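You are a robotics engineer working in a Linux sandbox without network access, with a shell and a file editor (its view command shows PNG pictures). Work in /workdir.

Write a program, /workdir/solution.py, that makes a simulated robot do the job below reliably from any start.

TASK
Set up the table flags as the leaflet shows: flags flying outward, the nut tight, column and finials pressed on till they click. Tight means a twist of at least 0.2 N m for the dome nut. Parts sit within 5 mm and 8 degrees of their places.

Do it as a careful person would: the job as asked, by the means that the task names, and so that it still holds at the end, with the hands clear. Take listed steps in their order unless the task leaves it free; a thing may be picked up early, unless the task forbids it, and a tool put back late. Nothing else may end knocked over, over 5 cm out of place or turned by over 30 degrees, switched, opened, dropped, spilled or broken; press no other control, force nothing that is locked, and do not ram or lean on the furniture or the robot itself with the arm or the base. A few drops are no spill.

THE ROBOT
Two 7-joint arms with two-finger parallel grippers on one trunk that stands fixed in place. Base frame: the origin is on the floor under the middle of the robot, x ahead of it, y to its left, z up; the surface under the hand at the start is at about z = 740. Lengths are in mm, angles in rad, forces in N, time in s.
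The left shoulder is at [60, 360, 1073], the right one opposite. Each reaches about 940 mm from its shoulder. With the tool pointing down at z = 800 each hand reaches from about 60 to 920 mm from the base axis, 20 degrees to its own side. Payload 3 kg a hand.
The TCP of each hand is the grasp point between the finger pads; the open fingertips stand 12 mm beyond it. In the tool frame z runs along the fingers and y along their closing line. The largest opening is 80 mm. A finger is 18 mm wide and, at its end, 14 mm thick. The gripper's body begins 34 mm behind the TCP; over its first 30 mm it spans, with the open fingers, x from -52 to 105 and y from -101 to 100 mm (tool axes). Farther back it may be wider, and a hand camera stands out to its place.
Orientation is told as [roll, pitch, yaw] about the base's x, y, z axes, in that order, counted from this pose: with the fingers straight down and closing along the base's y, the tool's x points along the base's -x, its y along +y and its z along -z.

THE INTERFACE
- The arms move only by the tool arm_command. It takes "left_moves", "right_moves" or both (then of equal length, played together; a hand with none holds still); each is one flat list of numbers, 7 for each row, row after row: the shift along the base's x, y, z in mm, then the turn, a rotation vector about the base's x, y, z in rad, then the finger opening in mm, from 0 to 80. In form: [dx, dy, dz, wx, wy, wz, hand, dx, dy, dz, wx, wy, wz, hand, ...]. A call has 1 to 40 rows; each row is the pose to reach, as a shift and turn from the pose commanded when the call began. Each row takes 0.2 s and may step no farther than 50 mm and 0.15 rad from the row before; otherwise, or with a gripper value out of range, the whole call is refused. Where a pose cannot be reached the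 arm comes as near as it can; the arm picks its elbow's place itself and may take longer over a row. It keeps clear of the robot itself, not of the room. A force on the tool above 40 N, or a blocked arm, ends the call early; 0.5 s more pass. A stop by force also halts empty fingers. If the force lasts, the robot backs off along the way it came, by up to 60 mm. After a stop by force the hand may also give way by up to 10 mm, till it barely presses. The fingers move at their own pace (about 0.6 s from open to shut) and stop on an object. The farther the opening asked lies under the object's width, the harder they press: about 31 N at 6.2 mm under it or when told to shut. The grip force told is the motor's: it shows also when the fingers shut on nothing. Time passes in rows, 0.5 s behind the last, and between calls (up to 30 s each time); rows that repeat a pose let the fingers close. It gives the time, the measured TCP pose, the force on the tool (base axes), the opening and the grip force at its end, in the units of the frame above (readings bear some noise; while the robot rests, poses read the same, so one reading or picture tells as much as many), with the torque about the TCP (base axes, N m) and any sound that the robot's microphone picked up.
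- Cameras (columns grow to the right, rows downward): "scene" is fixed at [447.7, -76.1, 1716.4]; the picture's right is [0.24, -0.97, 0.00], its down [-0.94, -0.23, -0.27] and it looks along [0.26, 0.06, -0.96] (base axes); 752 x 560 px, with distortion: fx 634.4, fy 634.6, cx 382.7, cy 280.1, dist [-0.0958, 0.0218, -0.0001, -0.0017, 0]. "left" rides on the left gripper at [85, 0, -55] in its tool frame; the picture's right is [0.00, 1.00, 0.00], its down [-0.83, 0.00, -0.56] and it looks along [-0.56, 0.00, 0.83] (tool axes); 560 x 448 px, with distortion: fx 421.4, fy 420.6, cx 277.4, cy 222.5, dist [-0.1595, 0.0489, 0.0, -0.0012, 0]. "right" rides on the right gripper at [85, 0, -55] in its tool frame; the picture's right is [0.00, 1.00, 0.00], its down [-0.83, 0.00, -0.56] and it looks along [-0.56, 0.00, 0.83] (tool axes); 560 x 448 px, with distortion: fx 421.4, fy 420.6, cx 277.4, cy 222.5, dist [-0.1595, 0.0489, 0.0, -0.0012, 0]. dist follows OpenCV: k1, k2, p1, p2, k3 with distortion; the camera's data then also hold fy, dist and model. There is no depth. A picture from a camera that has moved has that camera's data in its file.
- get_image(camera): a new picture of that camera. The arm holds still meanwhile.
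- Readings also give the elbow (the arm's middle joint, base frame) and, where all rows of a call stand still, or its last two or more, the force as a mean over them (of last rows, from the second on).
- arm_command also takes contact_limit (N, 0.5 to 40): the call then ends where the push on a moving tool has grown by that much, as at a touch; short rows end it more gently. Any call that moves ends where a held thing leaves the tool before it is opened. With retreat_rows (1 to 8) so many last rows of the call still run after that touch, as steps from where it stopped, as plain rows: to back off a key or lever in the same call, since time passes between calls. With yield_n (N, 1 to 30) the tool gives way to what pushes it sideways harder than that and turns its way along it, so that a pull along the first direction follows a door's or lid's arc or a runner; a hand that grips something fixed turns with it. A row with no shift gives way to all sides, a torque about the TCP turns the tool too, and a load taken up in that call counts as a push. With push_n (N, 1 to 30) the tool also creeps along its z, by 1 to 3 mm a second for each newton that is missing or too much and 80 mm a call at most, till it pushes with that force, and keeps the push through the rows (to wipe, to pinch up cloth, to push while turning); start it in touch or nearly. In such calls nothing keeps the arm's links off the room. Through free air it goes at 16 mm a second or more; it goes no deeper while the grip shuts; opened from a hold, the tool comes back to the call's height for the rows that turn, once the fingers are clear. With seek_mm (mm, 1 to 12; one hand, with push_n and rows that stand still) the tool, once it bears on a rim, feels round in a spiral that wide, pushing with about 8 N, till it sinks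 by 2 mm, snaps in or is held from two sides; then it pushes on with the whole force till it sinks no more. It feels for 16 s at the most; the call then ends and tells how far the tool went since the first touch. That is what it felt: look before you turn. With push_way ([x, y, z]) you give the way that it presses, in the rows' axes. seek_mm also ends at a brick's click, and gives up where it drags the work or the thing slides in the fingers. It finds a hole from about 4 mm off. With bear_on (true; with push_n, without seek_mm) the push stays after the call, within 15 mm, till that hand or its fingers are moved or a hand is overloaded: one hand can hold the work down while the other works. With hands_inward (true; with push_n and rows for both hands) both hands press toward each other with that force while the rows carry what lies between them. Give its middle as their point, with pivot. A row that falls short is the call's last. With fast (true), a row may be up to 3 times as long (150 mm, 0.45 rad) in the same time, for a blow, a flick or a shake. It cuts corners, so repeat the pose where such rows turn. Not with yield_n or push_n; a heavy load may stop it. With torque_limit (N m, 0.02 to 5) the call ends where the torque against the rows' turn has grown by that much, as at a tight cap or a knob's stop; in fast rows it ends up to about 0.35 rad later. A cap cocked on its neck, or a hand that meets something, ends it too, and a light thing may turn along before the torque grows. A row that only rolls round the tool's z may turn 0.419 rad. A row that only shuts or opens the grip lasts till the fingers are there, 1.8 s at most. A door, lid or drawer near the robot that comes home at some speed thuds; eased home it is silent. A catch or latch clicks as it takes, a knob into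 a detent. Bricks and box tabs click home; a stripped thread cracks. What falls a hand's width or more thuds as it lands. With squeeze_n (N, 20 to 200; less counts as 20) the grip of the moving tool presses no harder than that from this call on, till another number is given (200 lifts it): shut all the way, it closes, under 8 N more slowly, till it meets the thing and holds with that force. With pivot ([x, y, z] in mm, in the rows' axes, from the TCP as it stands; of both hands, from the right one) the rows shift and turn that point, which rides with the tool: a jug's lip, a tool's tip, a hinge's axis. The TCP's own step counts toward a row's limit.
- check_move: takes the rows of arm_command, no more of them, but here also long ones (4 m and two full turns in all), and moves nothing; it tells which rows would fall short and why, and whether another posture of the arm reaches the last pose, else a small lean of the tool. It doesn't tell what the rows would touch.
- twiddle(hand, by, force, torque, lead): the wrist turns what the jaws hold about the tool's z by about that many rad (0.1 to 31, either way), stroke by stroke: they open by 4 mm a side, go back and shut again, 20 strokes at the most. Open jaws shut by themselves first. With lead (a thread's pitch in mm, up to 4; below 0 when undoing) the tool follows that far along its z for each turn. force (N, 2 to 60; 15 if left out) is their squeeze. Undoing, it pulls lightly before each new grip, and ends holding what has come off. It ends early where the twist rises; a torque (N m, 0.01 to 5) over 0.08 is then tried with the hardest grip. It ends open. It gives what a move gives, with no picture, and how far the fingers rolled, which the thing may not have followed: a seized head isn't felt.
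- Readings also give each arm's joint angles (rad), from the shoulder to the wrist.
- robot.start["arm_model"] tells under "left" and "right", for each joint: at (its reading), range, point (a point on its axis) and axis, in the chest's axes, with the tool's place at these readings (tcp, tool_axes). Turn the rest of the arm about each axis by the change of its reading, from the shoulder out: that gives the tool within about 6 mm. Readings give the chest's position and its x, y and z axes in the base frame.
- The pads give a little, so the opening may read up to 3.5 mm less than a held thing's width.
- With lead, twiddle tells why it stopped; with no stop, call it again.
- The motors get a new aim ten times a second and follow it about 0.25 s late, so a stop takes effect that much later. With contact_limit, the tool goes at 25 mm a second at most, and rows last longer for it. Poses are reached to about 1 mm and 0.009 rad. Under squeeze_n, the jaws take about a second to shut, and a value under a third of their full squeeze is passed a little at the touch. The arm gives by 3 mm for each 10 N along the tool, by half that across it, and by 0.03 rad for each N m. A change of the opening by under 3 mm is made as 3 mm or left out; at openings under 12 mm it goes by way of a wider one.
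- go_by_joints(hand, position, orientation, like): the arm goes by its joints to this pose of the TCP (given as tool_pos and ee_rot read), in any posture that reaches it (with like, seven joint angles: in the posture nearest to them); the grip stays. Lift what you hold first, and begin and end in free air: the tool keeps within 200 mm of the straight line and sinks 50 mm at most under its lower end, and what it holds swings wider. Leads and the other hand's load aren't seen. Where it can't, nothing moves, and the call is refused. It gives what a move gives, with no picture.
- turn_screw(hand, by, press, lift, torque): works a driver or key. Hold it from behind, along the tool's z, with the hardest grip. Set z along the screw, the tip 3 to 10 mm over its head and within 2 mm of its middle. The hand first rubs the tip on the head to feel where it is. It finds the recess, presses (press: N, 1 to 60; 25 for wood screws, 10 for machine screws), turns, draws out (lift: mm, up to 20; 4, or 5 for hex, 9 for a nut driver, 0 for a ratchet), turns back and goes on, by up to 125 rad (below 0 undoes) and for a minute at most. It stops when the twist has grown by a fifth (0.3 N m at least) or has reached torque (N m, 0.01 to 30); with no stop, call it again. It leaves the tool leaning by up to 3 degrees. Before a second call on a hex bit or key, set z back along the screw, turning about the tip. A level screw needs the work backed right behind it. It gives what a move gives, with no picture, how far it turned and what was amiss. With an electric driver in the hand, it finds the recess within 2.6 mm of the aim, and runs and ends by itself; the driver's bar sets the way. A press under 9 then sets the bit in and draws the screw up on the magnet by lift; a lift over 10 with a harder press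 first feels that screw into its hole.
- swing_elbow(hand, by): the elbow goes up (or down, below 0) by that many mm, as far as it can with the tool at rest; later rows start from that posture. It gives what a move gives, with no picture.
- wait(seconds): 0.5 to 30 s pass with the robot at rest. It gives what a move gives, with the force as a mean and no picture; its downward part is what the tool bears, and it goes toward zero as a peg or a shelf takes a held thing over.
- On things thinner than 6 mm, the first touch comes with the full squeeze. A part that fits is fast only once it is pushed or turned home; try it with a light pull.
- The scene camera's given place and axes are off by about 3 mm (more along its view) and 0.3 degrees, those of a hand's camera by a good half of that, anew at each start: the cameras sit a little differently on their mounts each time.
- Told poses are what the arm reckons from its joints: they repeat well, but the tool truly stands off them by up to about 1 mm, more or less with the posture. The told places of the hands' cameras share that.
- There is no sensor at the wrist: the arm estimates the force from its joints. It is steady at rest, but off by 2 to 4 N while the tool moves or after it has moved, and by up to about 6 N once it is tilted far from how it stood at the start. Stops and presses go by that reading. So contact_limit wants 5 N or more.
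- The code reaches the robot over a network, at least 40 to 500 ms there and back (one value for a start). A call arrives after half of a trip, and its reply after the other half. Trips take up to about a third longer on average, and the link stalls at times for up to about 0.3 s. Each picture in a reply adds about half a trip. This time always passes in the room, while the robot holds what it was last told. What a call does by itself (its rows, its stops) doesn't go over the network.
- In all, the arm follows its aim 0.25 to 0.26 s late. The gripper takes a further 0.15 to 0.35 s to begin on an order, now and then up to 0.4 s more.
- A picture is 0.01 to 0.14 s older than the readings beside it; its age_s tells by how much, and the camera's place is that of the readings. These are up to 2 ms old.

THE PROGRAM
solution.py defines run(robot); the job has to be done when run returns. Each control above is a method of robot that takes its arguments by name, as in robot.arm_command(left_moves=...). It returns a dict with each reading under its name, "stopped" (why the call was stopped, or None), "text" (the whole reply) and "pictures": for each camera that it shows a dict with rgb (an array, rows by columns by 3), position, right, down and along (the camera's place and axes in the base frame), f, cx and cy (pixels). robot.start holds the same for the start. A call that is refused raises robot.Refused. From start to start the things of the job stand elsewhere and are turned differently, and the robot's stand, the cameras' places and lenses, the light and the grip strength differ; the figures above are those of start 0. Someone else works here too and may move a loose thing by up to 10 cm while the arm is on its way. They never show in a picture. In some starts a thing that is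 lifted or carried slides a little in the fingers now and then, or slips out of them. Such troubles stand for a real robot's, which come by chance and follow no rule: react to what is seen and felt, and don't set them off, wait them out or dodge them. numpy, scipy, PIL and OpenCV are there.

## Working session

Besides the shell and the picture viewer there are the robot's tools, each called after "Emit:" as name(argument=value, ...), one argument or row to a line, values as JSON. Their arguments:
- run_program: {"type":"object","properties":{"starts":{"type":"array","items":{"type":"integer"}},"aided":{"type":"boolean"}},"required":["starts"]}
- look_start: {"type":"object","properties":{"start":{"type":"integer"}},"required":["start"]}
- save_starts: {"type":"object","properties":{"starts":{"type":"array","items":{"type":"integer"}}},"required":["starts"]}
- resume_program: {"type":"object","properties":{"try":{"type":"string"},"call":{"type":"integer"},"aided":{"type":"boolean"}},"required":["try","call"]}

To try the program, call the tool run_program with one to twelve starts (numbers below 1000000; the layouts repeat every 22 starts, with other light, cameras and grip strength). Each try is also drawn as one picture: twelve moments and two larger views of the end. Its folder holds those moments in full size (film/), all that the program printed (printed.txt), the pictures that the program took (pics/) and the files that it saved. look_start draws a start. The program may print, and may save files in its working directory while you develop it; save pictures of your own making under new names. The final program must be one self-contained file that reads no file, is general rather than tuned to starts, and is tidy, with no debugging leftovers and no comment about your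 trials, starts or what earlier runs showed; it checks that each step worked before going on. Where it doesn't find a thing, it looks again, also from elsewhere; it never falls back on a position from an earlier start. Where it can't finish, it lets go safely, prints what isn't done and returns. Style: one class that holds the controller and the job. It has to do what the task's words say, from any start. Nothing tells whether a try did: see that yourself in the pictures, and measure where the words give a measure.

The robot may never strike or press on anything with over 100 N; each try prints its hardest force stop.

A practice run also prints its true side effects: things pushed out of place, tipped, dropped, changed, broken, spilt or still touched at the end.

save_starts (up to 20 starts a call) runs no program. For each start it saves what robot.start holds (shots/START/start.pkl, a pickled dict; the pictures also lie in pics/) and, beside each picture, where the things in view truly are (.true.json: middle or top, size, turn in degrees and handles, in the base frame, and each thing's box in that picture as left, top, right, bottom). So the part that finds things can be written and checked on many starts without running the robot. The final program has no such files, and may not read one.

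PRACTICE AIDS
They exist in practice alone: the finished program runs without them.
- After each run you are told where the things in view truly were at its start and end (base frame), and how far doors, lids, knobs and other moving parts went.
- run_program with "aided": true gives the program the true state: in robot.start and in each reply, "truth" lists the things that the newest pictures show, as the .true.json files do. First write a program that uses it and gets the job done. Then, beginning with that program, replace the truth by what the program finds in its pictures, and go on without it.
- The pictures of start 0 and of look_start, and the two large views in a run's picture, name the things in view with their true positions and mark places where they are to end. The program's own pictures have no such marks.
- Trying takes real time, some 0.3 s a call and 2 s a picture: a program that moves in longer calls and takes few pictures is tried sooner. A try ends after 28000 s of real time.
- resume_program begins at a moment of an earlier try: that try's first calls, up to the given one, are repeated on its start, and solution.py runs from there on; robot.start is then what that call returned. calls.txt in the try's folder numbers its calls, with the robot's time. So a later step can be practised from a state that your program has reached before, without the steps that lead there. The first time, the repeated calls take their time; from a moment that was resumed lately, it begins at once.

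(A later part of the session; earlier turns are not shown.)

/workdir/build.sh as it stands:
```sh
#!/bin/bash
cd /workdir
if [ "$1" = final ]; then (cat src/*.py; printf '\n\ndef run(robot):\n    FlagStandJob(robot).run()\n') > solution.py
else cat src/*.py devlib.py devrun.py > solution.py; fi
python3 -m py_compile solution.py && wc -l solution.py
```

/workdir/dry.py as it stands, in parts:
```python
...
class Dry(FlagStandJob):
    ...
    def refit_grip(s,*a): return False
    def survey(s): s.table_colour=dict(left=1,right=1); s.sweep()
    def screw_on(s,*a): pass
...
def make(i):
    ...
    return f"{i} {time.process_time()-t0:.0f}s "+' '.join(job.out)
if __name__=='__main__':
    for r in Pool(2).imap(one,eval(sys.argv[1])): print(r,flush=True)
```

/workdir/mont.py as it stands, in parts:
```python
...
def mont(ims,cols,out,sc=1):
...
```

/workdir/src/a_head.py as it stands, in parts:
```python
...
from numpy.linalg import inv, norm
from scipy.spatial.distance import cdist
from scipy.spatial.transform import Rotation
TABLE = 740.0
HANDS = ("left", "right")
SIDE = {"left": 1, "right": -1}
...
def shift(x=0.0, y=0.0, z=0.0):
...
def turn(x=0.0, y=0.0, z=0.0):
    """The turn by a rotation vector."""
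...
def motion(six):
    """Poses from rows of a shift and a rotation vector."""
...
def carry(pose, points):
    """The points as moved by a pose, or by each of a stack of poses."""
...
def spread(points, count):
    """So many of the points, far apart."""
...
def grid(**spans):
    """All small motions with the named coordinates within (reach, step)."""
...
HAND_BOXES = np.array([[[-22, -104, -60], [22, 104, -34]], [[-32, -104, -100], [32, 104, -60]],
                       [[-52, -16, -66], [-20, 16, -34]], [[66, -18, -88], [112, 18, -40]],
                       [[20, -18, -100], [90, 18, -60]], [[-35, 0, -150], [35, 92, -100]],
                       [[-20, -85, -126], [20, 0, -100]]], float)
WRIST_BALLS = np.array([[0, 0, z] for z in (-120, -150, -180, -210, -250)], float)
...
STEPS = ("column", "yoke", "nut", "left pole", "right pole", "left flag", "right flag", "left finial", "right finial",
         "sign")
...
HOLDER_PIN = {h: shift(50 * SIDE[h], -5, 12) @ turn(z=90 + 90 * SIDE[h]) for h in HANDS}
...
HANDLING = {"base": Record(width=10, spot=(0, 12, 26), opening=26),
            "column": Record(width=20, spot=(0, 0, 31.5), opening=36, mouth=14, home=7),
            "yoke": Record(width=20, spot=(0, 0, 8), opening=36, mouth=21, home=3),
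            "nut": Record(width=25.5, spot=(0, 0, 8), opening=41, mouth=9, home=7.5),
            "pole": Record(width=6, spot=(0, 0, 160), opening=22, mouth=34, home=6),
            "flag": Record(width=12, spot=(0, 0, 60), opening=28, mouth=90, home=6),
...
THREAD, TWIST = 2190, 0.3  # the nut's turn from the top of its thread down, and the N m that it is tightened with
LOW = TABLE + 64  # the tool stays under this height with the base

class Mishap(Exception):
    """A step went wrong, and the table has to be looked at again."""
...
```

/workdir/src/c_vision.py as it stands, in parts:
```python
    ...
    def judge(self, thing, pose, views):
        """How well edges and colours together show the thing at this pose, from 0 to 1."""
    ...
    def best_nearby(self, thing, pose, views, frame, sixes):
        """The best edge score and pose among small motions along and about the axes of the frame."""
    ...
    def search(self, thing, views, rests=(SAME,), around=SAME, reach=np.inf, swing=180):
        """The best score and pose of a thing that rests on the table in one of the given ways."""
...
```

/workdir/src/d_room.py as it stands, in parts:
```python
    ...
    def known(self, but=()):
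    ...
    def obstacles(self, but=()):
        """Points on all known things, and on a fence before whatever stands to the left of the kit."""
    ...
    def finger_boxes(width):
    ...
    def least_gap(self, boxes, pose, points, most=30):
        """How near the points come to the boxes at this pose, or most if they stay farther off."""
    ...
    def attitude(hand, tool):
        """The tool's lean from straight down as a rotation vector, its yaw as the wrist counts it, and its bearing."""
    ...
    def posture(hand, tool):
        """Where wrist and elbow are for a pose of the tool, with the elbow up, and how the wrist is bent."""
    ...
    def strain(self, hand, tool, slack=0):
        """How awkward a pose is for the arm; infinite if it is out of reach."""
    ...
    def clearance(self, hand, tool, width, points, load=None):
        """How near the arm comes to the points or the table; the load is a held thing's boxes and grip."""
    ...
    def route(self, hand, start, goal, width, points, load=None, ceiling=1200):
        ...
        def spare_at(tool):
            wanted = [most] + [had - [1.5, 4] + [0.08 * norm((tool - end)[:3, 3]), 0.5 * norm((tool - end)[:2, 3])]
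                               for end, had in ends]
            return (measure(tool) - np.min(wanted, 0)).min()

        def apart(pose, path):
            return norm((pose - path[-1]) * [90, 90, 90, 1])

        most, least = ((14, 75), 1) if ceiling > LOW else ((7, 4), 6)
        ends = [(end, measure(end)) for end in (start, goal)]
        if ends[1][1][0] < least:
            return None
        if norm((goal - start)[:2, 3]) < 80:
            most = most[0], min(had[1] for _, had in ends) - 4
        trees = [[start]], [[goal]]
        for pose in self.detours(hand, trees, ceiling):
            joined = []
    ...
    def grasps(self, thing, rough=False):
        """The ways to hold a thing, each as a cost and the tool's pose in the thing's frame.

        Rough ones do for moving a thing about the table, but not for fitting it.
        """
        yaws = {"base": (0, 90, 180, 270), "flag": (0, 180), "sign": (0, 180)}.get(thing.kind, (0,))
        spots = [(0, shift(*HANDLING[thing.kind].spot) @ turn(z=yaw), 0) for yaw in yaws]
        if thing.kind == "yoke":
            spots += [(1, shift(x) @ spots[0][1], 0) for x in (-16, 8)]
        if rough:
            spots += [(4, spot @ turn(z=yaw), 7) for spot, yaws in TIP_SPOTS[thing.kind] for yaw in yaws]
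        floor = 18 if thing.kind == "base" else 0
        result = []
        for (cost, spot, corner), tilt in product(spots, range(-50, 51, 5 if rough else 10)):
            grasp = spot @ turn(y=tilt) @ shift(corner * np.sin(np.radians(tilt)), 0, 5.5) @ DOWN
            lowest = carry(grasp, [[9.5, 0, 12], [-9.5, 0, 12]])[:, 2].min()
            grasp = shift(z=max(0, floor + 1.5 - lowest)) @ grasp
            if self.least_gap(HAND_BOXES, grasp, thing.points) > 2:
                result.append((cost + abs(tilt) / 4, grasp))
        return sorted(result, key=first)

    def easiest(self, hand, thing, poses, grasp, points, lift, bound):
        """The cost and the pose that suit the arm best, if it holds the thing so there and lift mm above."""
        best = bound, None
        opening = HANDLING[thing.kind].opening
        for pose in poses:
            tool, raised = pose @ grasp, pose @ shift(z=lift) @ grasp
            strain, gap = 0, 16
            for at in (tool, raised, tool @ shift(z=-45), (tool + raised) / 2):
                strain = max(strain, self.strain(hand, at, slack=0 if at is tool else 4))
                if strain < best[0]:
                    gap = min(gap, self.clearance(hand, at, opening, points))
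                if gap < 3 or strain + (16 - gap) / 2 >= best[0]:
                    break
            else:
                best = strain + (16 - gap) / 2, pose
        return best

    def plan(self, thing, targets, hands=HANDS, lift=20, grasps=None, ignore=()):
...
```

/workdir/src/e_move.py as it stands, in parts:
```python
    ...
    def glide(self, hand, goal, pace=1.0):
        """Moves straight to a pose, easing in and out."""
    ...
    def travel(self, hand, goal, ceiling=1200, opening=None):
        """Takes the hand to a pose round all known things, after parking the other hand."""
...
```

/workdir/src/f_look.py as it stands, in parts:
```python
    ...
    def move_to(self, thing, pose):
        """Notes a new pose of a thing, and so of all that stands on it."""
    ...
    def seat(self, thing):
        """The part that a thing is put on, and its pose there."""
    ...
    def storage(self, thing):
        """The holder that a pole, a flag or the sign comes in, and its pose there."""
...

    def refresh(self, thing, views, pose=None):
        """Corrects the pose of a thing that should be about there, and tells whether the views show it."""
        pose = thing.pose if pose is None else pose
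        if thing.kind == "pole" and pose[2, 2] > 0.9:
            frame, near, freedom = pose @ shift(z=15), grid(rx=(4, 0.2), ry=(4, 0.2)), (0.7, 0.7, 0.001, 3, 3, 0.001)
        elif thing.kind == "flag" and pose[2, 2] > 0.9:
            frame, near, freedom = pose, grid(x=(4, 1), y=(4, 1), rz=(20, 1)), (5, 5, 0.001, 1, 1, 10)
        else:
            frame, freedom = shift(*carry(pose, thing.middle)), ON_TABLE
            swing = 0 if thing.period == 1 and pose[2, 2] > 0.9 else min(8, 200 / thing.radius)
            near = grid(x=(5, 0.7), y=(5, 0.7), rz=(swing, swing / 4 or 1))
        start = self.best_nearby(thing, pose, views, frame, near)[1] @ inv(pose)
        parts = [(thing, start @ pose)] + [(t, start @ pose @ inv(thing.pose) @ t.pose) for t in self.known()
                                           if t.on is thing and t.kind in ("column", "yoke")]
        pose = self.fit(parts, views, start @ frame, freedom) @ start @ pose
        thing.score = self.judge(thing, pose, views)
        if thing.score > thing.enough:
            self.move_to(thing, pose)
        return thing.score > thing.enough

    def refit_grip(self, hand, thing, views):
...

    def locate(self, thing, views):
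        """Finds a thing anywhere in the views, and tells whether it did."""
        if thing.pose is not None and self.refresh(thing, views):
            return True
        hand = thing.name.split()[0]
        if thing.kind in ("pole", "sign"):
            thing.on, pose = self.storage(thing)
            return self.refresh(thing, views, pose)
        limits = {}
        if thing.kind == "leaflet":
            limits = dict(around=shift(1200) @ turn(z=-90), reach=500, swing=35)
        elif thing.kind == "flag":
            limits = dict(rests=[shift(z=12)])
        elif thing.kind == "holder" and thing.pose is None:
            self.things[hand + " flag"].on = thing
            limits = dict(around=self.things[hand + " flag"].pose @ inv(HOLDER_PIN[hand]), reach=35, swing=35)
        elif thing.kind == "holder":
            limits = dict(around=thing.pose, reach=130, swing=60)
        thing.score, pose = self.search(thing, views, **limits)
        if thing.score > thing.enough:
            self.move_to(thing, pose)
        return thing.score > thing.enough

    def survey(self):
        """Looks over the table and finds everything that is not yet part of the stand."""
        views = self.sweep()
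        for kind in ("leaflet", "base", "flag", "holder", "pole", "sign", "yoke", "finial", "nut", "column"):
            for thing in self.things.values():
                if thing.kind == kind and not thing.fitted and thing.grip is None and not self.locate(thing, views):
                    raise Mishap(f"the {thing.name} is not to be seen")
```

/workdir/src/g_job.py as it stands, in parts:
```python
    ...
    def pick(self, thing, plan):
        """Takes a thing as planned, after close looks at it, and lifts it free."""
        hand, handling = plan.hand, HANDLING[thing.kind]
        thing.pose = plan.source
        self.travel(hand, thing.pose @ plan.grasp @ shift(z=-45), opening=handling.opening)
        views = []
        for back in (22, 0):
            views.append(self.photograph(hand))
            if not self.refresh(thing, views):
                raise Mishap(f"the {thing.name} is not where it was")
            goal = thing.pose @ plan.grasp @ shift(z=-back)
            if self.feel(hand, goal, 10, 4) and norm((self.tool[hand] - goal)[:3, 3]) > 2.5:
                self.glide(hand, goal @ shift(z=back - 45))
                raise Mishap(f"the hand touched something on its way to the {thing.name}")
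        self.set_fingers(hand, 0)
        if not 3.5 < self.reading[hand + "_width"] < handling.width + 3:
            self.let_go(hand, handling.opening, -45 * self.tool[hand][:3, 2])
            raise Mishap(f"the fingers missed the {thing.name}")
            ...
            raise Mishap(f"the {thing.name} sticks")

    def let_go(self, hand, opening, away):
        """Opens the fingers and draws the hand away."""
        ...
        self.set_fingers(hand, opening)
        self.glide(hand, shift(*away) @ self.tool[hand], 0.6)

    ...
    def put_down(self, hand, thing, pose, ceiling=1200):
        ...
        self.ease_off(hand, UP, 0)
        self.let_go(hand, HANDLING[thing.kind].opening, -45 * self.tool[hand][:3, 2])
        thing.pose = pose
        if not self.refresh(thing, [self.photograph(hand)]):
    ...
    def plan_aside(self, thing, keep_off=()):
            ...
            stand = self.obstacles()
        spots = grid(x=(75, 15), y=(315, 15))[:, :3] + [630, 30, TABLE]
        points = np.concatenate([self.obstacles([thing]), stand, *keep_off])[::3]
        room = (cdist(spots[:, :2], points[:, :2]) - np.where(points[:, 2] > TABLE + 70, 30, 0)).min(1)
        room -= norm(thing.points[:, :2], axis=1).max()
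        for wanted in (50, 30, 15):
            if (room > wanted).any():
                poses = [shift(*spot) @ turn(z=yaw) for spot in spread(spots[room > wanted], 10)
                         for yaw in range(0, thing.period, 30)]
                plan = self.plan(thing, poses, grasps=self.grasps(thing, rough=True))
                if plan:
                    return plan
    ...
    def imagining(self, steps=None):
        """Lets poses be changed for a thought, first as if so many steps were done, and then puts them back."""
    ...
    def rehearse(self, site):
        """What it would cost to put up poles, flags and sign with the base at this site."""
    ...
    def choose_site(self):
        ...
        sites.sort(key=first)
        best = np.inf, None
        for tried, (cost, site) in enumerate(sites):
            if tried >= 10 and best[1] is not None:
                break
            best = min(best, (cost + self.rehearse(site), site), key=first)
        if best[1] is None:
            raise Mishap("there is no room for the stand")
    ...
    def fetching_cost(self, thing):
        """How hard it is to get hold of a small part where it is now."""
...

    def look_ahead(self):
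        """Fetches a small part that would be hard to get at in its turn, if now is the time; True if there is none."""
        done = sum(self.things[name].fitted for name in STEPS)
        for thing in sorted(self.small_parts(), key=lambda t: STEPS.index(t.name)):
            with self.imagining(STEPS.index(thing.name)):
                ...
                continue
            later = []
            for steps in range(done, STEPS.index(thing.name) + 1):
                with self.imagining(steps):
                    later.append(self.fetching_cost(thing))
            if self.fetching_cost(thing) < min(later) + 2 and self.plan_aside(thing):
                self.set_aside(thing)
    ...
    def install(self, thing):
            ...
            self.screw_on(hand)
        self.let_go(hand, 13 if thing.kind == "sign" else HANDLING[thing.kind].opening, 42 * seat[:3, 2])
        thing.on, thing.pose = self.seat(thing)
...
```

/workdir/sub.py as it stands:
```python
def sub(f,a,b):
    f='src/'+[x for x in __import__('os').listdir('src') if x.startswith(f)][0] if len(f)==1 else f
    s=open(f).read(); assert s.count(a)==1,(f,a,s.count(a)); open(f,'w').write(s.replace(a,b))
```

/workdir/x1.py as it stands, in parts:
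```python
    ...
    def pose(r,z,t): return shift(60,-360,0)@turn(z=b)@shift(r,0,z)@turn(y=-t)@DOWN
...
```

View /workdir/v/a.png

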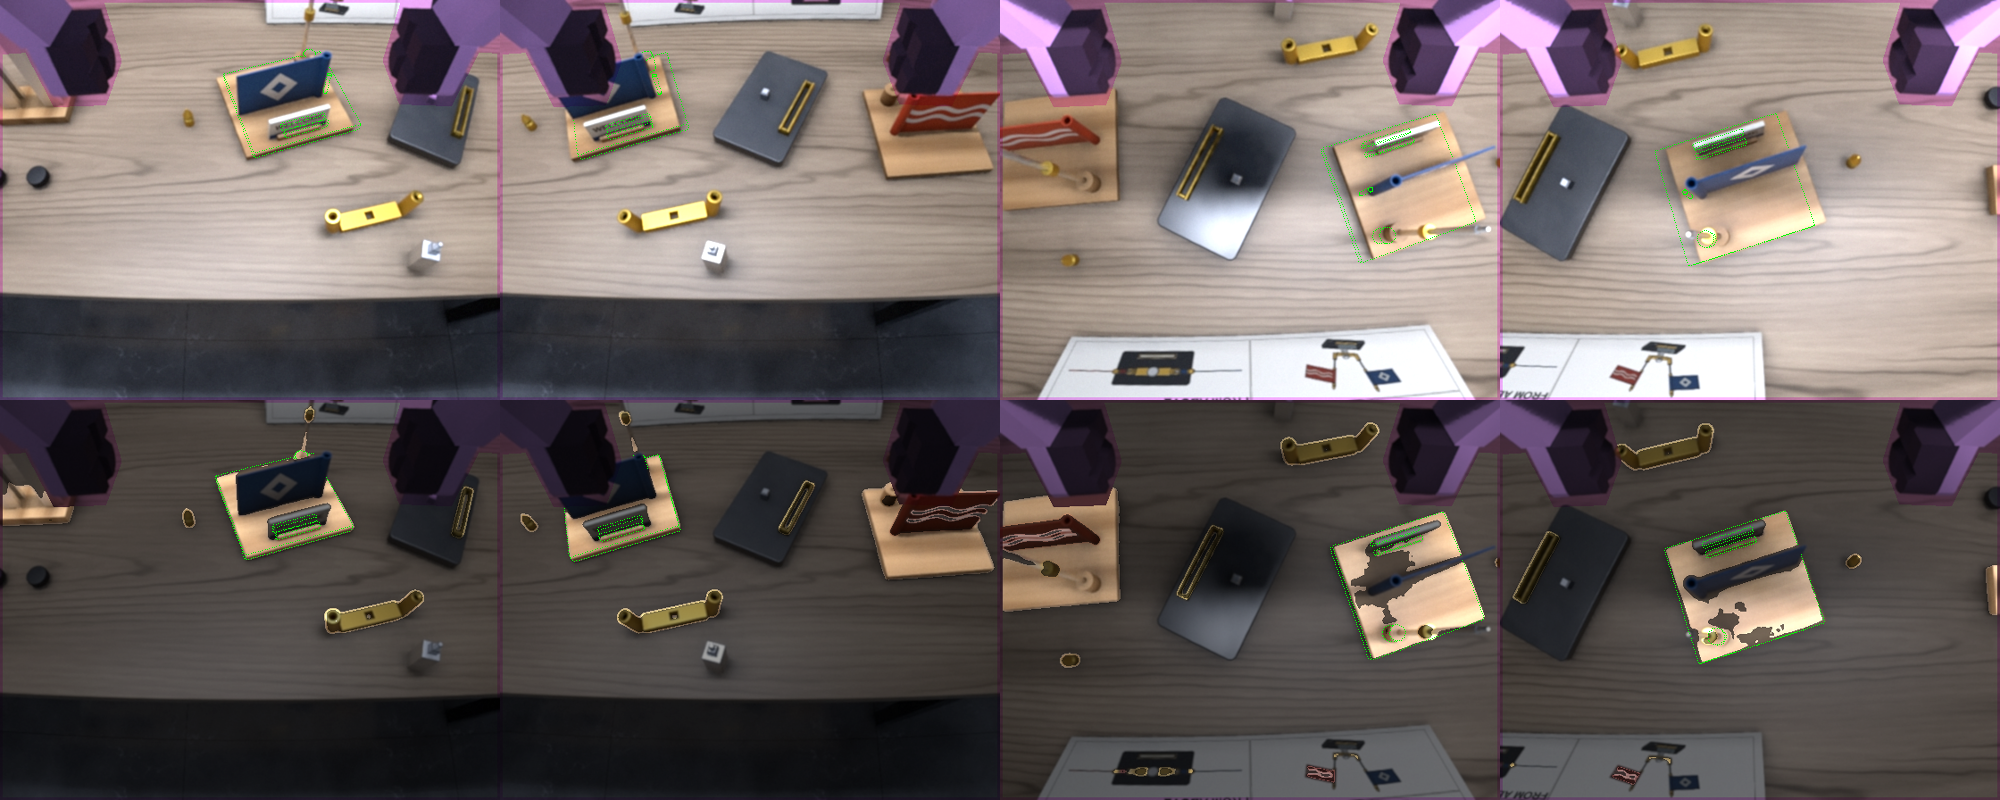

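```bash
cd /workdir && export OMP_NUM_THREADS=1 OPENBLAS_NUM_THREADS=1; cat > top.py <<'E'
from dry import *
def top(job,title='',extra=()):
    s=0.75; im=np.full((int(800*s),int(1000*s),3),255,np.uint8)
    P=lambda p:np.round(np.c_[(520-p[:,1])*s,(1220-p[:,0])*s]).astype(np.int32)
    for x in range(500,1201,100): a=P(np.array([[x,520.],[x,-480]])); cv2.line(im,tuple(a[0].tolist()),tuple(a[1].tolist()),(220,220,220)); cv2.putText(im,str(x),tuple(a[0].tolist()),0,.4,(0,0,0))
    for y in range(-400,501,100): a=P(np.array([[430.,y],[1220,y]])); cv2.line(im,tuple(a[0].tolist()),tuple(a[1].tolist()),(220,220,220)); cv2.putText(im,str(y),tuple(a[0].tolist()),0,.4,(0,0,0))
    for t in job.known():
        for so in t.solids: cv2.polylines(im,[cv2.convexHull(P(carry(t.pose,so.corners)))],True,(0,0,255) if t.kind=='pole' else (200,0,0) if t.kind=='flag' else (0,0,0),2 if t.kind=='pole' else 1)
        if t.kind in('column','nut','finial','yoke'): cv2.putText(im,t.kind[:3],tuple((P(t.pose[None,:3,3])[0]+[8,-8]).tolist()),0,.45,(0,120,0))
    for pts in extra: cv2.polylines(im,[cv2.convexHull(P(pts))],True,(200,0,200))
    cv2.putText(im,title,(60,30),0,1,(0,0,0)); return im
if __name__=='__main__':
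    ims=[top(make(i),str(i)) for i in eval(sys.argv[1])]; mont(ims,3,'v/a.png')
E
python3 top.py "[5,17,21]"
```

```text
(no output)
```

View /workdir/v/a.png

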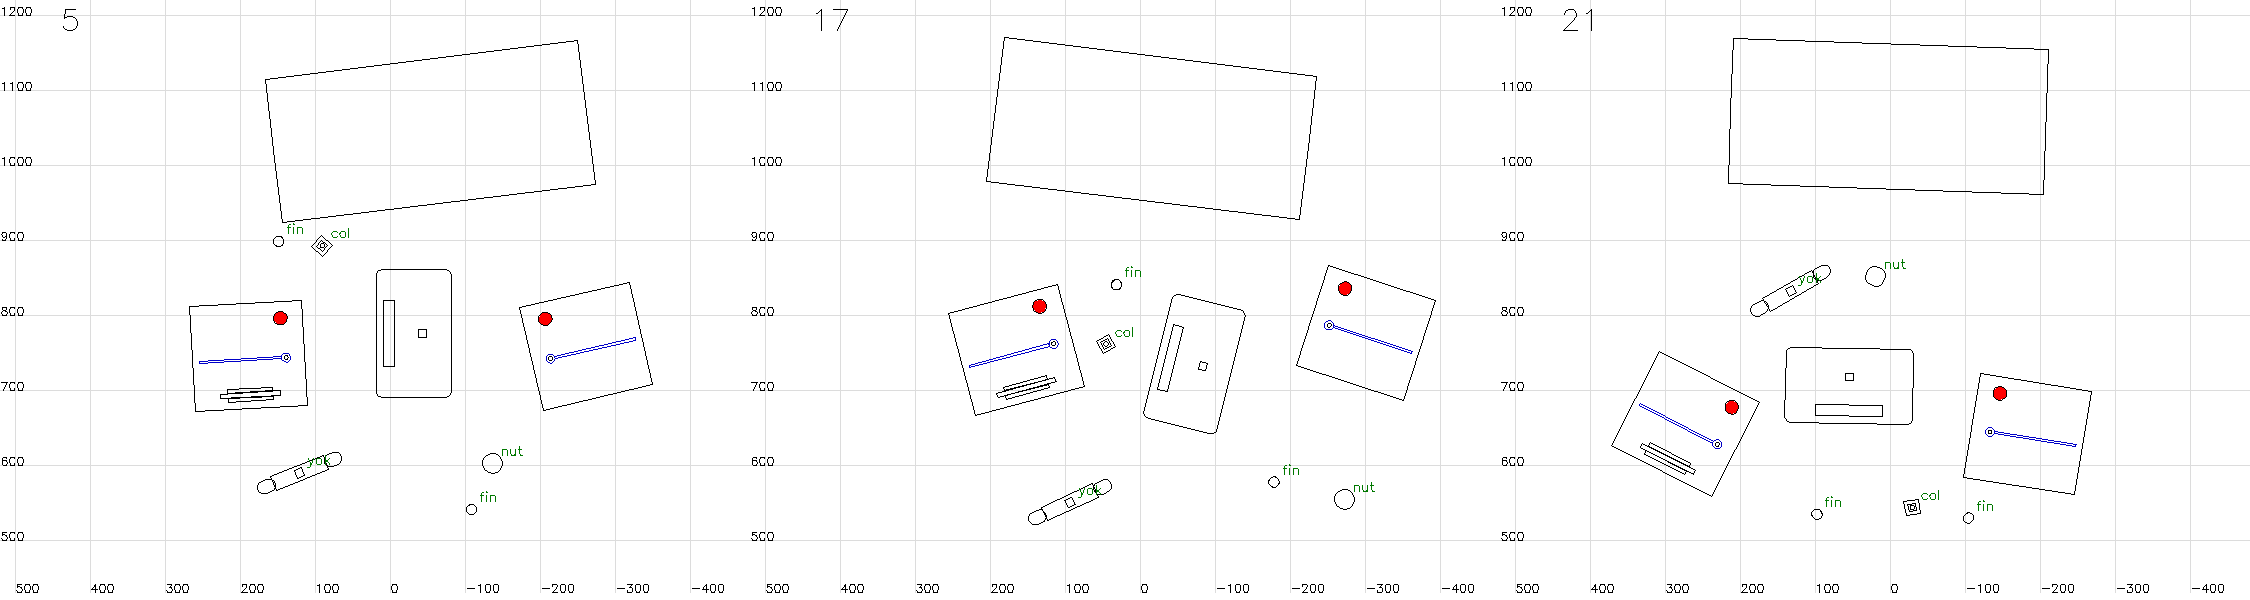

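```bash
cd /workdir && export OMP_NUM_THREADS=1 OPENBLAS_NUM_THREADS=1; cat > t13.py <<'E'
from dry import *
def parts(job,hand,tool,width,pts):
    body = np.sort(HAND_BOXES * [1, SIDE[hand], 1], axis=1); arm=job.posture(hand,tool)
    fo = arm.wrist + np.linspace(0, 0.5, 5)[:, None] * (arm.elbow - arm.wrist)
    d={f'box{i}':job.least_gap(body[i:i+1],tool,pts) for i in range(7)}; d['fing']=job.least_gap(job.finger_boxes(width),tool,pts)
    d['wrist']=cdist(pts,carry(tool,WRIST_BALLS)).min()-51; d['fore']=cdist(pts,fo).min()-62; d['fore2']=cdist(pts,fo+75*arm.inward).min()-60
    k=min(d,key=d.get); return d[k],k
def case(a):
    i,name,gone=a
    job=make(i); t=job.things[name]
    for g in gone: job.things[g].pose=None
    pts=job.obstacles([t]); H=HANDLING[t.kind]; R=[]
    spins=job.spins(t) if t.period>1 else [turn(z=a) for a in range(0,360,5)]
    for (c,g),h,s in product(job.grasps(t,True),HANDS,spins):
        tool=t.pose@s@g
        if job.strain(h,tool)<np.inf:
            L=[tool,shift(z=12)@tool,tool@shift(z=-25),tool@shift(z=-45)]
            R.append(([job.clearance(h,x,H.opening,pts) if job.strain(h,x,4)<np.inf else -99 for x in L],h,L,g))
    out=f'{a} {t.pose[:2,3]} n={len(R)}'
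    for n in (1,3,4):
        gap,h,L,g=max(R,key=lambda r:min(r[0][:n])); tool=L[0]; a=job.posture(h,tool); w=L[int(np.argmin(gap[:n]))]; _,yaw,be=job.attitude(h,tool)
        out+=f"\n   {n}: {np.round(gap)} {h} at {g[:3,3]} yaw {yaw-be:.0f} tilt {np.degrees(np.arccos(-tool[2,2])):.0f} str {a.stretch:.0f} bend {a.bend:.0f} side {a.sideways:.0f} "+str([(o.name,k,round(g)) for o in job.known([t]) for g,k in [parts(job,h,w,H.opening,carry(o.pose,o.points))] if g<8])
    return out
for r in Pool(2).imap(case,[(5,'column',()),(5,'left finial',()),(5,'left finial',('left pole','column')),(17,'left finial',()),(17,'left finial',('column',)),(17,'left finial',('column','base')),(17,'left finial',('column','left pole','left flag')),(21,'yoke',()),(21,'yoke',('nut',))]): print(r)
E
python3 t13.py
```

```text
(5, 'column', ()) [893.  91.] n=41
   1: [  5.   5.  -5. -12.] left at [ 4.09  4.09 65.01] yaw -158 tilt 30 str 709 bend 31 side 12 [('left pole', 'box6', 5)]
   3: [-1.  0. -2. -3.] left at [ 4.33  2.5  65.73] yaw -173 tilt 25 str 713 bend 37 side 3 [('left pole', 'wrist', -2)]
   4: [-1.  0. -2. -3.] left at [ 4.33  2.5  65.73] yaw -173 tilt 25 str 713 bend 37 side 3 [('left pole', 'wrist', -3)]
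(5, 'left finial', ()) [899. 149.] n=190
   1: [-0.  2. -2. -6.] left at [-5.01  0.   22.73] yaw -17 tilt 25 str 714 bend 35 side 8 [('left pole', 'wrist', 2), ('left holder', 'box3', 0)]
   3: [-0.  2. -2. -6.] left at [-5.01  0.   22.73] yaw -17 tilt 25 str 714 bend 35 side 8 [('left pole', 'box6', -2)]
   4: [-5. -5. -6. -6.] left at [-5.01  0.   22.73] yaw -12 tilt 25 str 713 bend 34 side 6 [('left pole', 'wrist', -6)]
(5, 'left finial', ('left pole', 'column')) [899. 149.] n=190
   1: [ 9. 12. 18. 25.] left at [ 6.44  0.   21.2 ] yaw -142 tilt 35 str 716 bend 31 side 23 []
   3: [ 9. 12. 18. 25.] left at [ 6.44  0.   21.2 ] yaw -142 tilt 35 str 716 bend 31 side 23 []
   4: [ 9. 12. 18. 25.] left at [ 6.44  0.   21.2 ] yaw -142 tilt 35 str 716 bend 31 side 23 []
(17, 'left finial', ()) [841.  32.] n=413
   1: [ 6.  6.  1. -3.] left at [ 1.88  0.   16.03] yaw -189 tilt 20 str 709 bend 37 side 3 [('column', 'box2', 6), ('left pole', 'box1', 6)]
   3: [ 6.  6.  1. -3.] left at [ 1.88  0.   16.03] yaw -189 tilt 20 str 709 bend 37 side 3 [('left pole', 'box1', 1)]
   4: [-2. -2. -2.  4.] left at [ 5.01  0.   22.73] yaw -134 tilt 25 str 716 bend 45 side 19 [('column', 'box1', 4), ('left flag', 'box0', -2), ('left holder', 'box0', 2)]
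(17, 'left finial', ('column',)) [841.  32.] n=413
   1: [ 6.  6.  1. -3.] left at [ 1.88  0.   16.03] yaw -189 tilt 20 str 709 bend 37 side 3 [('left pole', 'box1', 6)]
   3: [ 6.  6. 10. 19.] right at [ 6.98  0.   20.32] yaw 191 tilt 40 str 701 bend 10 side 9 [('left flag', 'box0', 6)]
   4: [ 6.  6. 10. 19.] right at [ 6.98  0.   20.32] yaw 191 tilt 40 str 701 bend 10 side 9 [('left flag', 'box0', 6)]
(17, 'left finial', ('column', 'base')) [841.  32.] n=413
   1: [ 6.  6. 20. 30.] right at [ 7.39  0.   19.39] yaw 191 tilt 45 str 699 bend 2 side 10 [('left flag', 'box0', 6)]
   3: [ 6.  6. 20. 30.] right at [ 7.39  0.   19.39] yaw 191 tilt 45 str 699 bend 2 side 10 [('left flag', 'box0', 6)]
   4: [ 6.  6. 20. 30.] right at [ 7.39  0.   19.39] yaw 191 tilt 45 str 699 bend 2 side 10 [('left flag', 'box0', 6)]
(17, 'left finial', ('column', 'left pole', 'left flag')) [841.  32.] n=413
   1: [19. 30. 30. 30.] left at [ 4.13  0.   23.35] yaw -189 tilt 20 str 705 bend 36 side 3 []
   3: [19. 30. 30. 30.] left at [ 4.13  0.   23.35] yaw -189 tilt 20 str 705 bend 36 side 3 []
   4: [19. 30. 30. 30.] left at [ 4.13  0.   23.35] yaw -189 tilt 20 str 705 bend 36 side 3 []
(21, 'yoke', ()) [833. 133.] n=194
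   1: [24. 25. 30. 30.] left at [45.46  4.49 34.41] yaw -83 tilt 32 str 686 bend 52 side 32 []
   3: [24. 25. 30. 30.] left at [45.46  4.49 34.41] yaw -83 tilt 32 str 686 bend 52 side 32 []
   4: [24. 25. 30. 30.] left at [45.46  4.49 34.41] yaw -83 tilt 32 str 686 bend 52 side 32 []
(21, 'yoke', ('nut',)) [833. 133.] n=194
   1: [30. 30. 30. 30.] left at [48.74 -4.33 36.18] yaw -163 tilt 21 str 714 bend 47 side 16 []
   3: [30. 30. 30. 30.] left at [48.74 -4.33 36.18] yaw -163 tilt 21 str 714 bend 47 side 16 []
   4: [30. 30. 30. 30.] left at [48.74 -4.33 36.18] yaw -163 tilt 21 str 714 bend 47 side 16 []
```

```bash
cd /workdir && export OMP_NUM_THREADS=1 OPENBLAS_NUM_THREADS=1; cp -r src src_bak1; cat > e1.py <<'E'
from sub import sub
sub('d','''            strain, gap = 0, 16
            for at in (tool, raised, tool @ shift(z=-45), (tool + raised) / 2):
                strain = max(strain, self.strain(hand, at, slack=0 if at is tool else 4))
                if strain < best[0]:
                    gap = min(gap, self.clearance(hand, at, opening, points))
                if gap < 3 or strain + (16 - gap) / 2 >= best[0]:
                    break
            else:
                best = strain + (16 - gap) / 2, pose
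        return best
''','''            strain = squeeze = 0
            for at in (tool, raised, tool @ shift(z=-25), (tool + raised) / 2):
                strain = max(strain, self.strain(hand, at, slack=0 if at is tool else 4))
                if strain + squeeze < best[0]:
                    gap = self.clearance(hand, at, opening, points)
                    squeeze = max(squeeze, np.interp(gap, (BRUSH, 4, 16), (24, 6, 0), left=np.inf))
                if strain + squeeze >= best[0]:
                    break
            else:
                best = strain + squeeze, pose
        return best

    def drawn_back(self, hand, tool, thing):
        """The pose behind that of the tool at a thing, as far back as there is room."""
        points, opening = self.obstacles([thing]), HANDLING[thing.kind].opening
        return max((tool @ shift(z=-back) for back in (45, 35, 25)),
                   key=lambda pose: min(10, self.clearance(hand, pose, opening, points)))
''')
sub('d',"most, least = ((14, 75), 1) if","most, least = ((14, 75), BRUSH - 2) if")
sub('d',"range(-50, 51, 5 if rough else 10)","np.arange(-50, 51, 2.5 if rough else 10)")
sub('a',"LOW = TABLE + 64","BRUSH = -3  # the least gap to plan with, as the arm is a little slimmer than its boxes and balls\nLOW = TABLE + 64")
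sub('g','''        self.travel(hand, thing.pose @ plan.grasp @ shift(z=-45), opening=handling.opening)
        views = []
        for back in (22, 0):''','''        above = self.drawn_back(hand, thing.pose @ plan.grasp, thing)
        self.travel(hand, above, opening=handling.opening)
        views = []
        for back in (20, 0):''')
sub('g',"self.glide(hand, goal @ shift(z=back - 45))","self.glide(hand, above)")
sub('g',"self.let_go(hand, handling.opening, -45 * self.tool[hand][:3, 2])","self.let_go(hand, handling.opening, above)")
sub('g',"self.glide(hand, shift(*away) @ self.tool[hand], 0.6)","self.glide(hand, away, 0.6)")
sub('g',"self.let_go(hand, HANDLING[thing.kind].opening, -45 * self.tool[hand][:3, 2])","self.let_go(hand, HANDLING[thing.kind].opening, self.drawn_back(hand, self.tool[hand], thing))")
sub('g',"HANDLING[thing.kind].opening, 42 * seat[:3, 2])","HANDLING[thing.kind].opening,\n                    shift(*42 * seat[:3, 2]) @ self.tool[hand])")
sub('g','''        spots = grid(x=(75, 15), y=(315, 15))[:, :3] + [630, 30, TABLE]
        points = np.concatenate([self.obstacles([thing]), stand, *keep_off])[::3]
        room = (cdist(spots[:, :2], points[:, :2]) - np.where(points[:, 2] > TABLE + 70, 30, 0)).min(1)
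        room -= norm(thing.points[:, :2], axis=1).max()
        for wanted in (50, 30, 15):
            if (room > wanted).any():
                poses = [shift(*spot) @ turn(z=yaw) for spot in spread(spots[room > wanted], 10)
                         for yaw in range(0, thing.period, 30)]
                plan = self.plan(thing, poses, grasps=self.grasps(thing, rough=True))
''','''        spots = grid(x=(90, 15), y=(330, 15), rz=(thing.period // 2, 45)) + [640, 30, TABLE, 0, 0, 0]
        feet = carry(motion(spots), spread(thing.points * [1, 1, 0], 8))[..., :2]
        points = np.concatenate([self.obstacles([thing]), stand, *keep_off])
        room = np.min([KDTree(points[:, :2]).query(feet)[0], 2 * (feet[..., 0] - 510),
                       KDTree(points[points[:, 2] > TABLE + 70, :2]).query(feet)[0] - 30], (0, 2))
        for wanted in (50, 30, 15):
            if (room > wanted).any():
                poses = motion(spread(spots[room > wanted], 10 + thing.period // 6))
                plan = self.plan(thing, poses, grasps=self.grasps(thing, rough=True))
''')
sub('a',"from scipy.spatial.distance","from scipy.spatial import KDTree\nfrom scipy.spatial.distance")
# site choice minds far parts
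sub('g','''            best = min(best, (cost + self.rehearse(site), site), key=first)
''','''            self.site = site
            cost += self.rehearse(site)
            for thing in awkward:
                if cost < best[0]:
                    cost += min(self.fetching_cost(thing), *self.fetching_costs_later(thing), 60)
            best = min(best, (cost, site), key=first)
''')
sub('g','''        best = np.inf, None
        for tried, (cost, site) in enumerate(sites):
            if tried >= 10 and best[1] is not None:''','''        awkward = [thing for thing in small if self.fetching_cost(thing) > 28]
        best = np.inf, None
        for tried, (cost, site) in enumerate(sites):
            if tried >= (30 if awkward else 10) and best[1] is not None:''')
sub('g','''    def look_ahead(self):
        """Fetches a small part that would be hard to get at in its turn, if now is the time; True if there is none."""
        done = sum(self.things[name].fitted for name in STEPS)
''','''    def fetching_costs_later(self, thing):
        """How hard that will be before each of the steps to come, up to the part's own."""
        costs = []
        for steps in range(sum(t.fitted for t in self.known()), STEPS.index(thing.name) + 1):
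            with self.imagining(steps):
                costs.append(self.fetching_cost(thing))
        return costs

    def look_ahead(self):
        """Fetches a small part that would be hard to get at in its turn, if now is the time; True if there is none."""
''')
sub('g','''            later = []
            for steps in range(done, STEPS.index(thing.name) + 1):
                with self.imagining(steps):
                    later.append(self.fetching_cost(thing))
            if self.fetching_cost(thing) < min(later) + 2 and''','''            if self.fetching_cost(thing) < min(self.fetching_costs_later(thing)) + 2 and''')
# locate
sub('f','''    def refresh(self, thing, views, pose=None):
        """Corrects the pose of a thing that should be about there, and tells whether the views show it."""
        pose = thing.pose if pose is None else pose
''','''    def settle(self, thing, views, pose):
        """The score and the corrected pose of a thing that should be about there."""
''')
sub('f','''        thing.score = self.judge(thing, pose, views)
        if thing.score > thing.enough:
            self.move_to(thing, pose)
        return thing.score > thing.enough
''','''        return self.judge(thing, pose, views), pose

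    def accept(self, thing, score, pose):
        """Notes the pose of a thing if its score is good enough, and tells whether it is."""
        thing.score = score
        if score > thing.enough:
            self.move_to(thing, pose)
        return score > thing.enough

    def refresh(self, thing, views):
        """Corrects the pose of a thing, and tells whether the views show it."""
        return self.accept(thing, *self.settle(thing, views, thing.pose))
''')
s=open('src/f_look.py').read(); a=s.index('    def locate('); b=s.index('    def survey(')
s=s[:a]+'''    def locate(self, thing, views):
        """Finds a thing anywhere in the views, and tells whether it did."""
        hand = thing.name.split()[0]
        guesses, found = [] if thing.pose is None else [thing.pose], []
        if thing.kind in ("pole", "sign"):
            thing.on, pose = self.storage(thing)
            guesses.append(pose)
        elif thing.kind == "leaflet":
            found.append(self.search(thing, views, around=shift(1200) @ turn(z=-90), reach=500, swing=35))
        elif thing.kind == "flag":
            found.append(self.search(thing, views, [shift(z=12)]))
        elif thing.kind != "holder":
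            found.append(self.search(thing, views))
        elif self.things[hand + " flag"].taken is None:
            pin = self.things[hand + " flag"].pose
            guesses.append(self.best_nearby(thing, pin @ inv(HOLDER_PIN[hand]), views, pin, grid(rz=(30, 1)))[1])
        else:
            found.append(self.search(thing, views, around=thing.pose, reach=130, swing=30))
        return self.accept(thing, *max(found + [self.settle(thing, views, pose) for pose in guesses], key=first))

'''+s[b:]
s=s.replace('''                    raise Mishap(f"the {thing.name} is not to be seen")
''','''                    raise Mishap(f"the {thing.name} is not to be seen")
''')
open('src/f_look.py','w').write(s)
E
python3 e1.py; time python3 dry.py "range(22)"
```

```text
0 9s bas:R2/0>710,-73,-90 col:R0/0 yok:R6/0 nut:R7/0 lpol:L5/10 rpol:R4/10 lfla:L7/0 rfla:R13/0 lfin:L4/0 rfin:R4/0 sig:L18/10
1 8s bas:R4/0>690,-34,-90 col:R0/0 yok:R5/0 nut:R6/0 lpol:L1/0 rpol:R2/0 lfla:L6/0 rfla:R5/0 lfin:L4/0 rfin:R4/0 sig:L2/0
2 8s bas:R4/0>710,-85,-105 col:R1/0 yok:R8/0 nut:R3/0 lpol:L6/20 rpol:R3/10 lfla:L14/10 rfla:R14/10 lfin:L8/0 rfin:R4/0 sig:L24/10
3 11s yok:L15/27>625,-225 bas:L7/10>710,104,-120 col:L1/0 yok:R10/10 nut:L4/0 lpol:L3/10 rpol:R5/10 lfla:L9/0 rfla:R5/0 lfin:L9/10 rfin:L4/0 sig:L2/0
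4 8s bas:L8/10>710,89,-105 col:L0/0 yok:L9/0 nut:L4/0 lpol:L1/0 rpol:R6/20 lfla:L6/0 rfla:R9/10 lfin:L4/0 rfin:R4/0 sig:L3/0
5 92s col:L44/25>595,240 bas:R6/0>690,-56,-75 col:L3/0 yok:L13/0 nut:R4/0 lpol:L3/10 lfin:L26/23>550,-225 rpol:R2/0 lfla:L5/0 rfla:R6/0 lfin:R6/10 rfin:R4/0 sig:L2/0
6 7s bas:L5/10>730,24,-90 col:L3/0 yok:L7/0 nut:L5/0 lpol:L1/0 rpol:R1/0 lfla:L6/0 rfla:R6/0 lfin:L4/0 rfin:R5/0 sig:L5/0
7 10s col:L5/0>595,-60 nut:L11/18>550,270 bas:L4/0>710,11,-90 col:L2/0 yok:L5/0 nut:L4/0 lpol:L1/0 rpol:R5/10 lfla:L6/0 rfla:R8/0 lfin:L4/0 rfin:R4/0 sig:L2/0
8 21s col:L16/18>550,-75 rfin:R1/0>595,60 bas:R3/0>690,-11,-105 col:R1/0 yok:L6/0 nut:R3/0 lpol:L3/10 rpol:R1/0 lfla:L7/0 rfla:R6/0 lfin:L4/0 rfin:R4/0 sig:L2/0
9 19s yok:R2/0>550,120 lfin:R0/0>580,-210 bas:R13/20>710,-59,-172 bas:R3/0>690,-59,-75 col:R0/0 yok:R5/0 nut:R4/0 lpol:L3/10 rpol:R3/0 lfla:L5/0 rfla:R10/10 lfin:R6/10 rfin:R4/0 sig:L4/0
10 8s bas:L4/0>710,70,-105 col:L1/0 yok:L5/0 nut:L4/0 lpol:L2/0 rpol:R3/0 lfla:L7/0 rfla:R6/0 lfin:L4/0 rfin:R4/0 sig:L2/0
11 14s lfin:L8/10>550,-195 bas:L4/10>730,50,-90 col:L2/0 yok:L7/0 nut:L5/0 lpol:L1/0 rpol:R5/10 lfla:L5/0 rfla:R8/0 lfin:L5/0 rfin:R5/0 sig:L3/0
12 14s nut:R11/5>550,-15 bas:R5/0>710,-89,-75 col:R0/0 yok:R5/0 nut:R4/0 lpol:L4/10 rpol:R3/0 lfla:L5/0 rfla:R7/0 lfin:L13/10 rfin:R6/0 sig:L4/0
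13 10s nut:L13/15>565,-45 bas:L3/0>690,52,-105 col:L1/0 yok:L5/0 nut:L4/0 lpol:L2/0 rpol:R5/10 lfla:L6/0 rfla:R9/10 lfin:L8/10 rfin:R4/0 sig:L6/0
14 27s col:L24/35>550,-210 lfin:L0/0>550,360 bas:R4/0>690,-28,-90 rfin:L11/18>550,255 col:R1/0 yok:L10/0 nut:R3/0 lpol:L4/10 rpol:R2/0 lfla:L6/0 rfla:R6/0 lfin:L4/0 rfin:R9/10 sig:L2/0
15 12s yok:R5/12>550,150 bas:R3/0>690,-93,-90 col:R8/10 yok:R18/10 nut:R7/0 lpol:L1/0 rpol:R1/0 lfla:L5/0 rfla:R6/0 lfin:L4/0 rfin:R4/0 sig:L2/0
16 35s bas:L4/0>690,6,-90 col:L1/0 yok:L5/0 nut:R4/0 lpol:L4/10 rpol:R3/0 rfin:R17/20>550,120 lfla:L7/0 rfla:R13/10 lfin:L8/0 rfin:R4/0 sig:L13/10
17 15s lfin:L22/18>640,330 bas:R1/0>690,-68,-105 col:L7/10 yok:R5/0 nut:R3/0 lpol:L5/10 rpol:R4/10 lfla:L9/0 rfla:R12/10 lfin:L6/0 rfin:R4/0 sig:L6/0
18 14s rfin:L27/37>550,300 bas:L3/10>710,27,-120 col:R3/0 yok:L11/0 nut:L4/0 lpol:L3/10 rpol:R1/0 lfla:L12/0 rfla:R5/0 lfin:L8/10 rfin:L7/0 sig:L2/0
19 14s bas:R8/0>710,-31,-90 col:L3/0 yok:R5/0 nut:R4/0 lpol:L2/0 rpol:R3/0 lfla:L6/0 rfla:R5/0 lfin:L8/10 rfin:R4/0 sig:L2/0
20 77s bas:R2/0>690,-63,-75 rfin:R27/37>565,-135 col:R0/0 yok:R5/0 nut:R4/0 lpol:L1/0 rpol:R6/20 lfla:L5/0 rfla:R16/20 lfin:L4/0 rfin:R4/0 sig:L4/0
21 22s yok:L16/20>595,105 nut:L24/25>550,360 bas:L1/0>690,25,-90 col:L1/0 yok:L12/0 nut:L3/0 lpol:L1/0 rpol:R1/0 lfla:L6/0 rfla:R5/0 lfin:L4/0 rfin:R4/0 sig:L2/0
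real	4m14.846s
user	7m37.241s
sys	0m0.295s
```

```bash
cd /workdir && ./build.sh
```

```text
1388 solution.py
```

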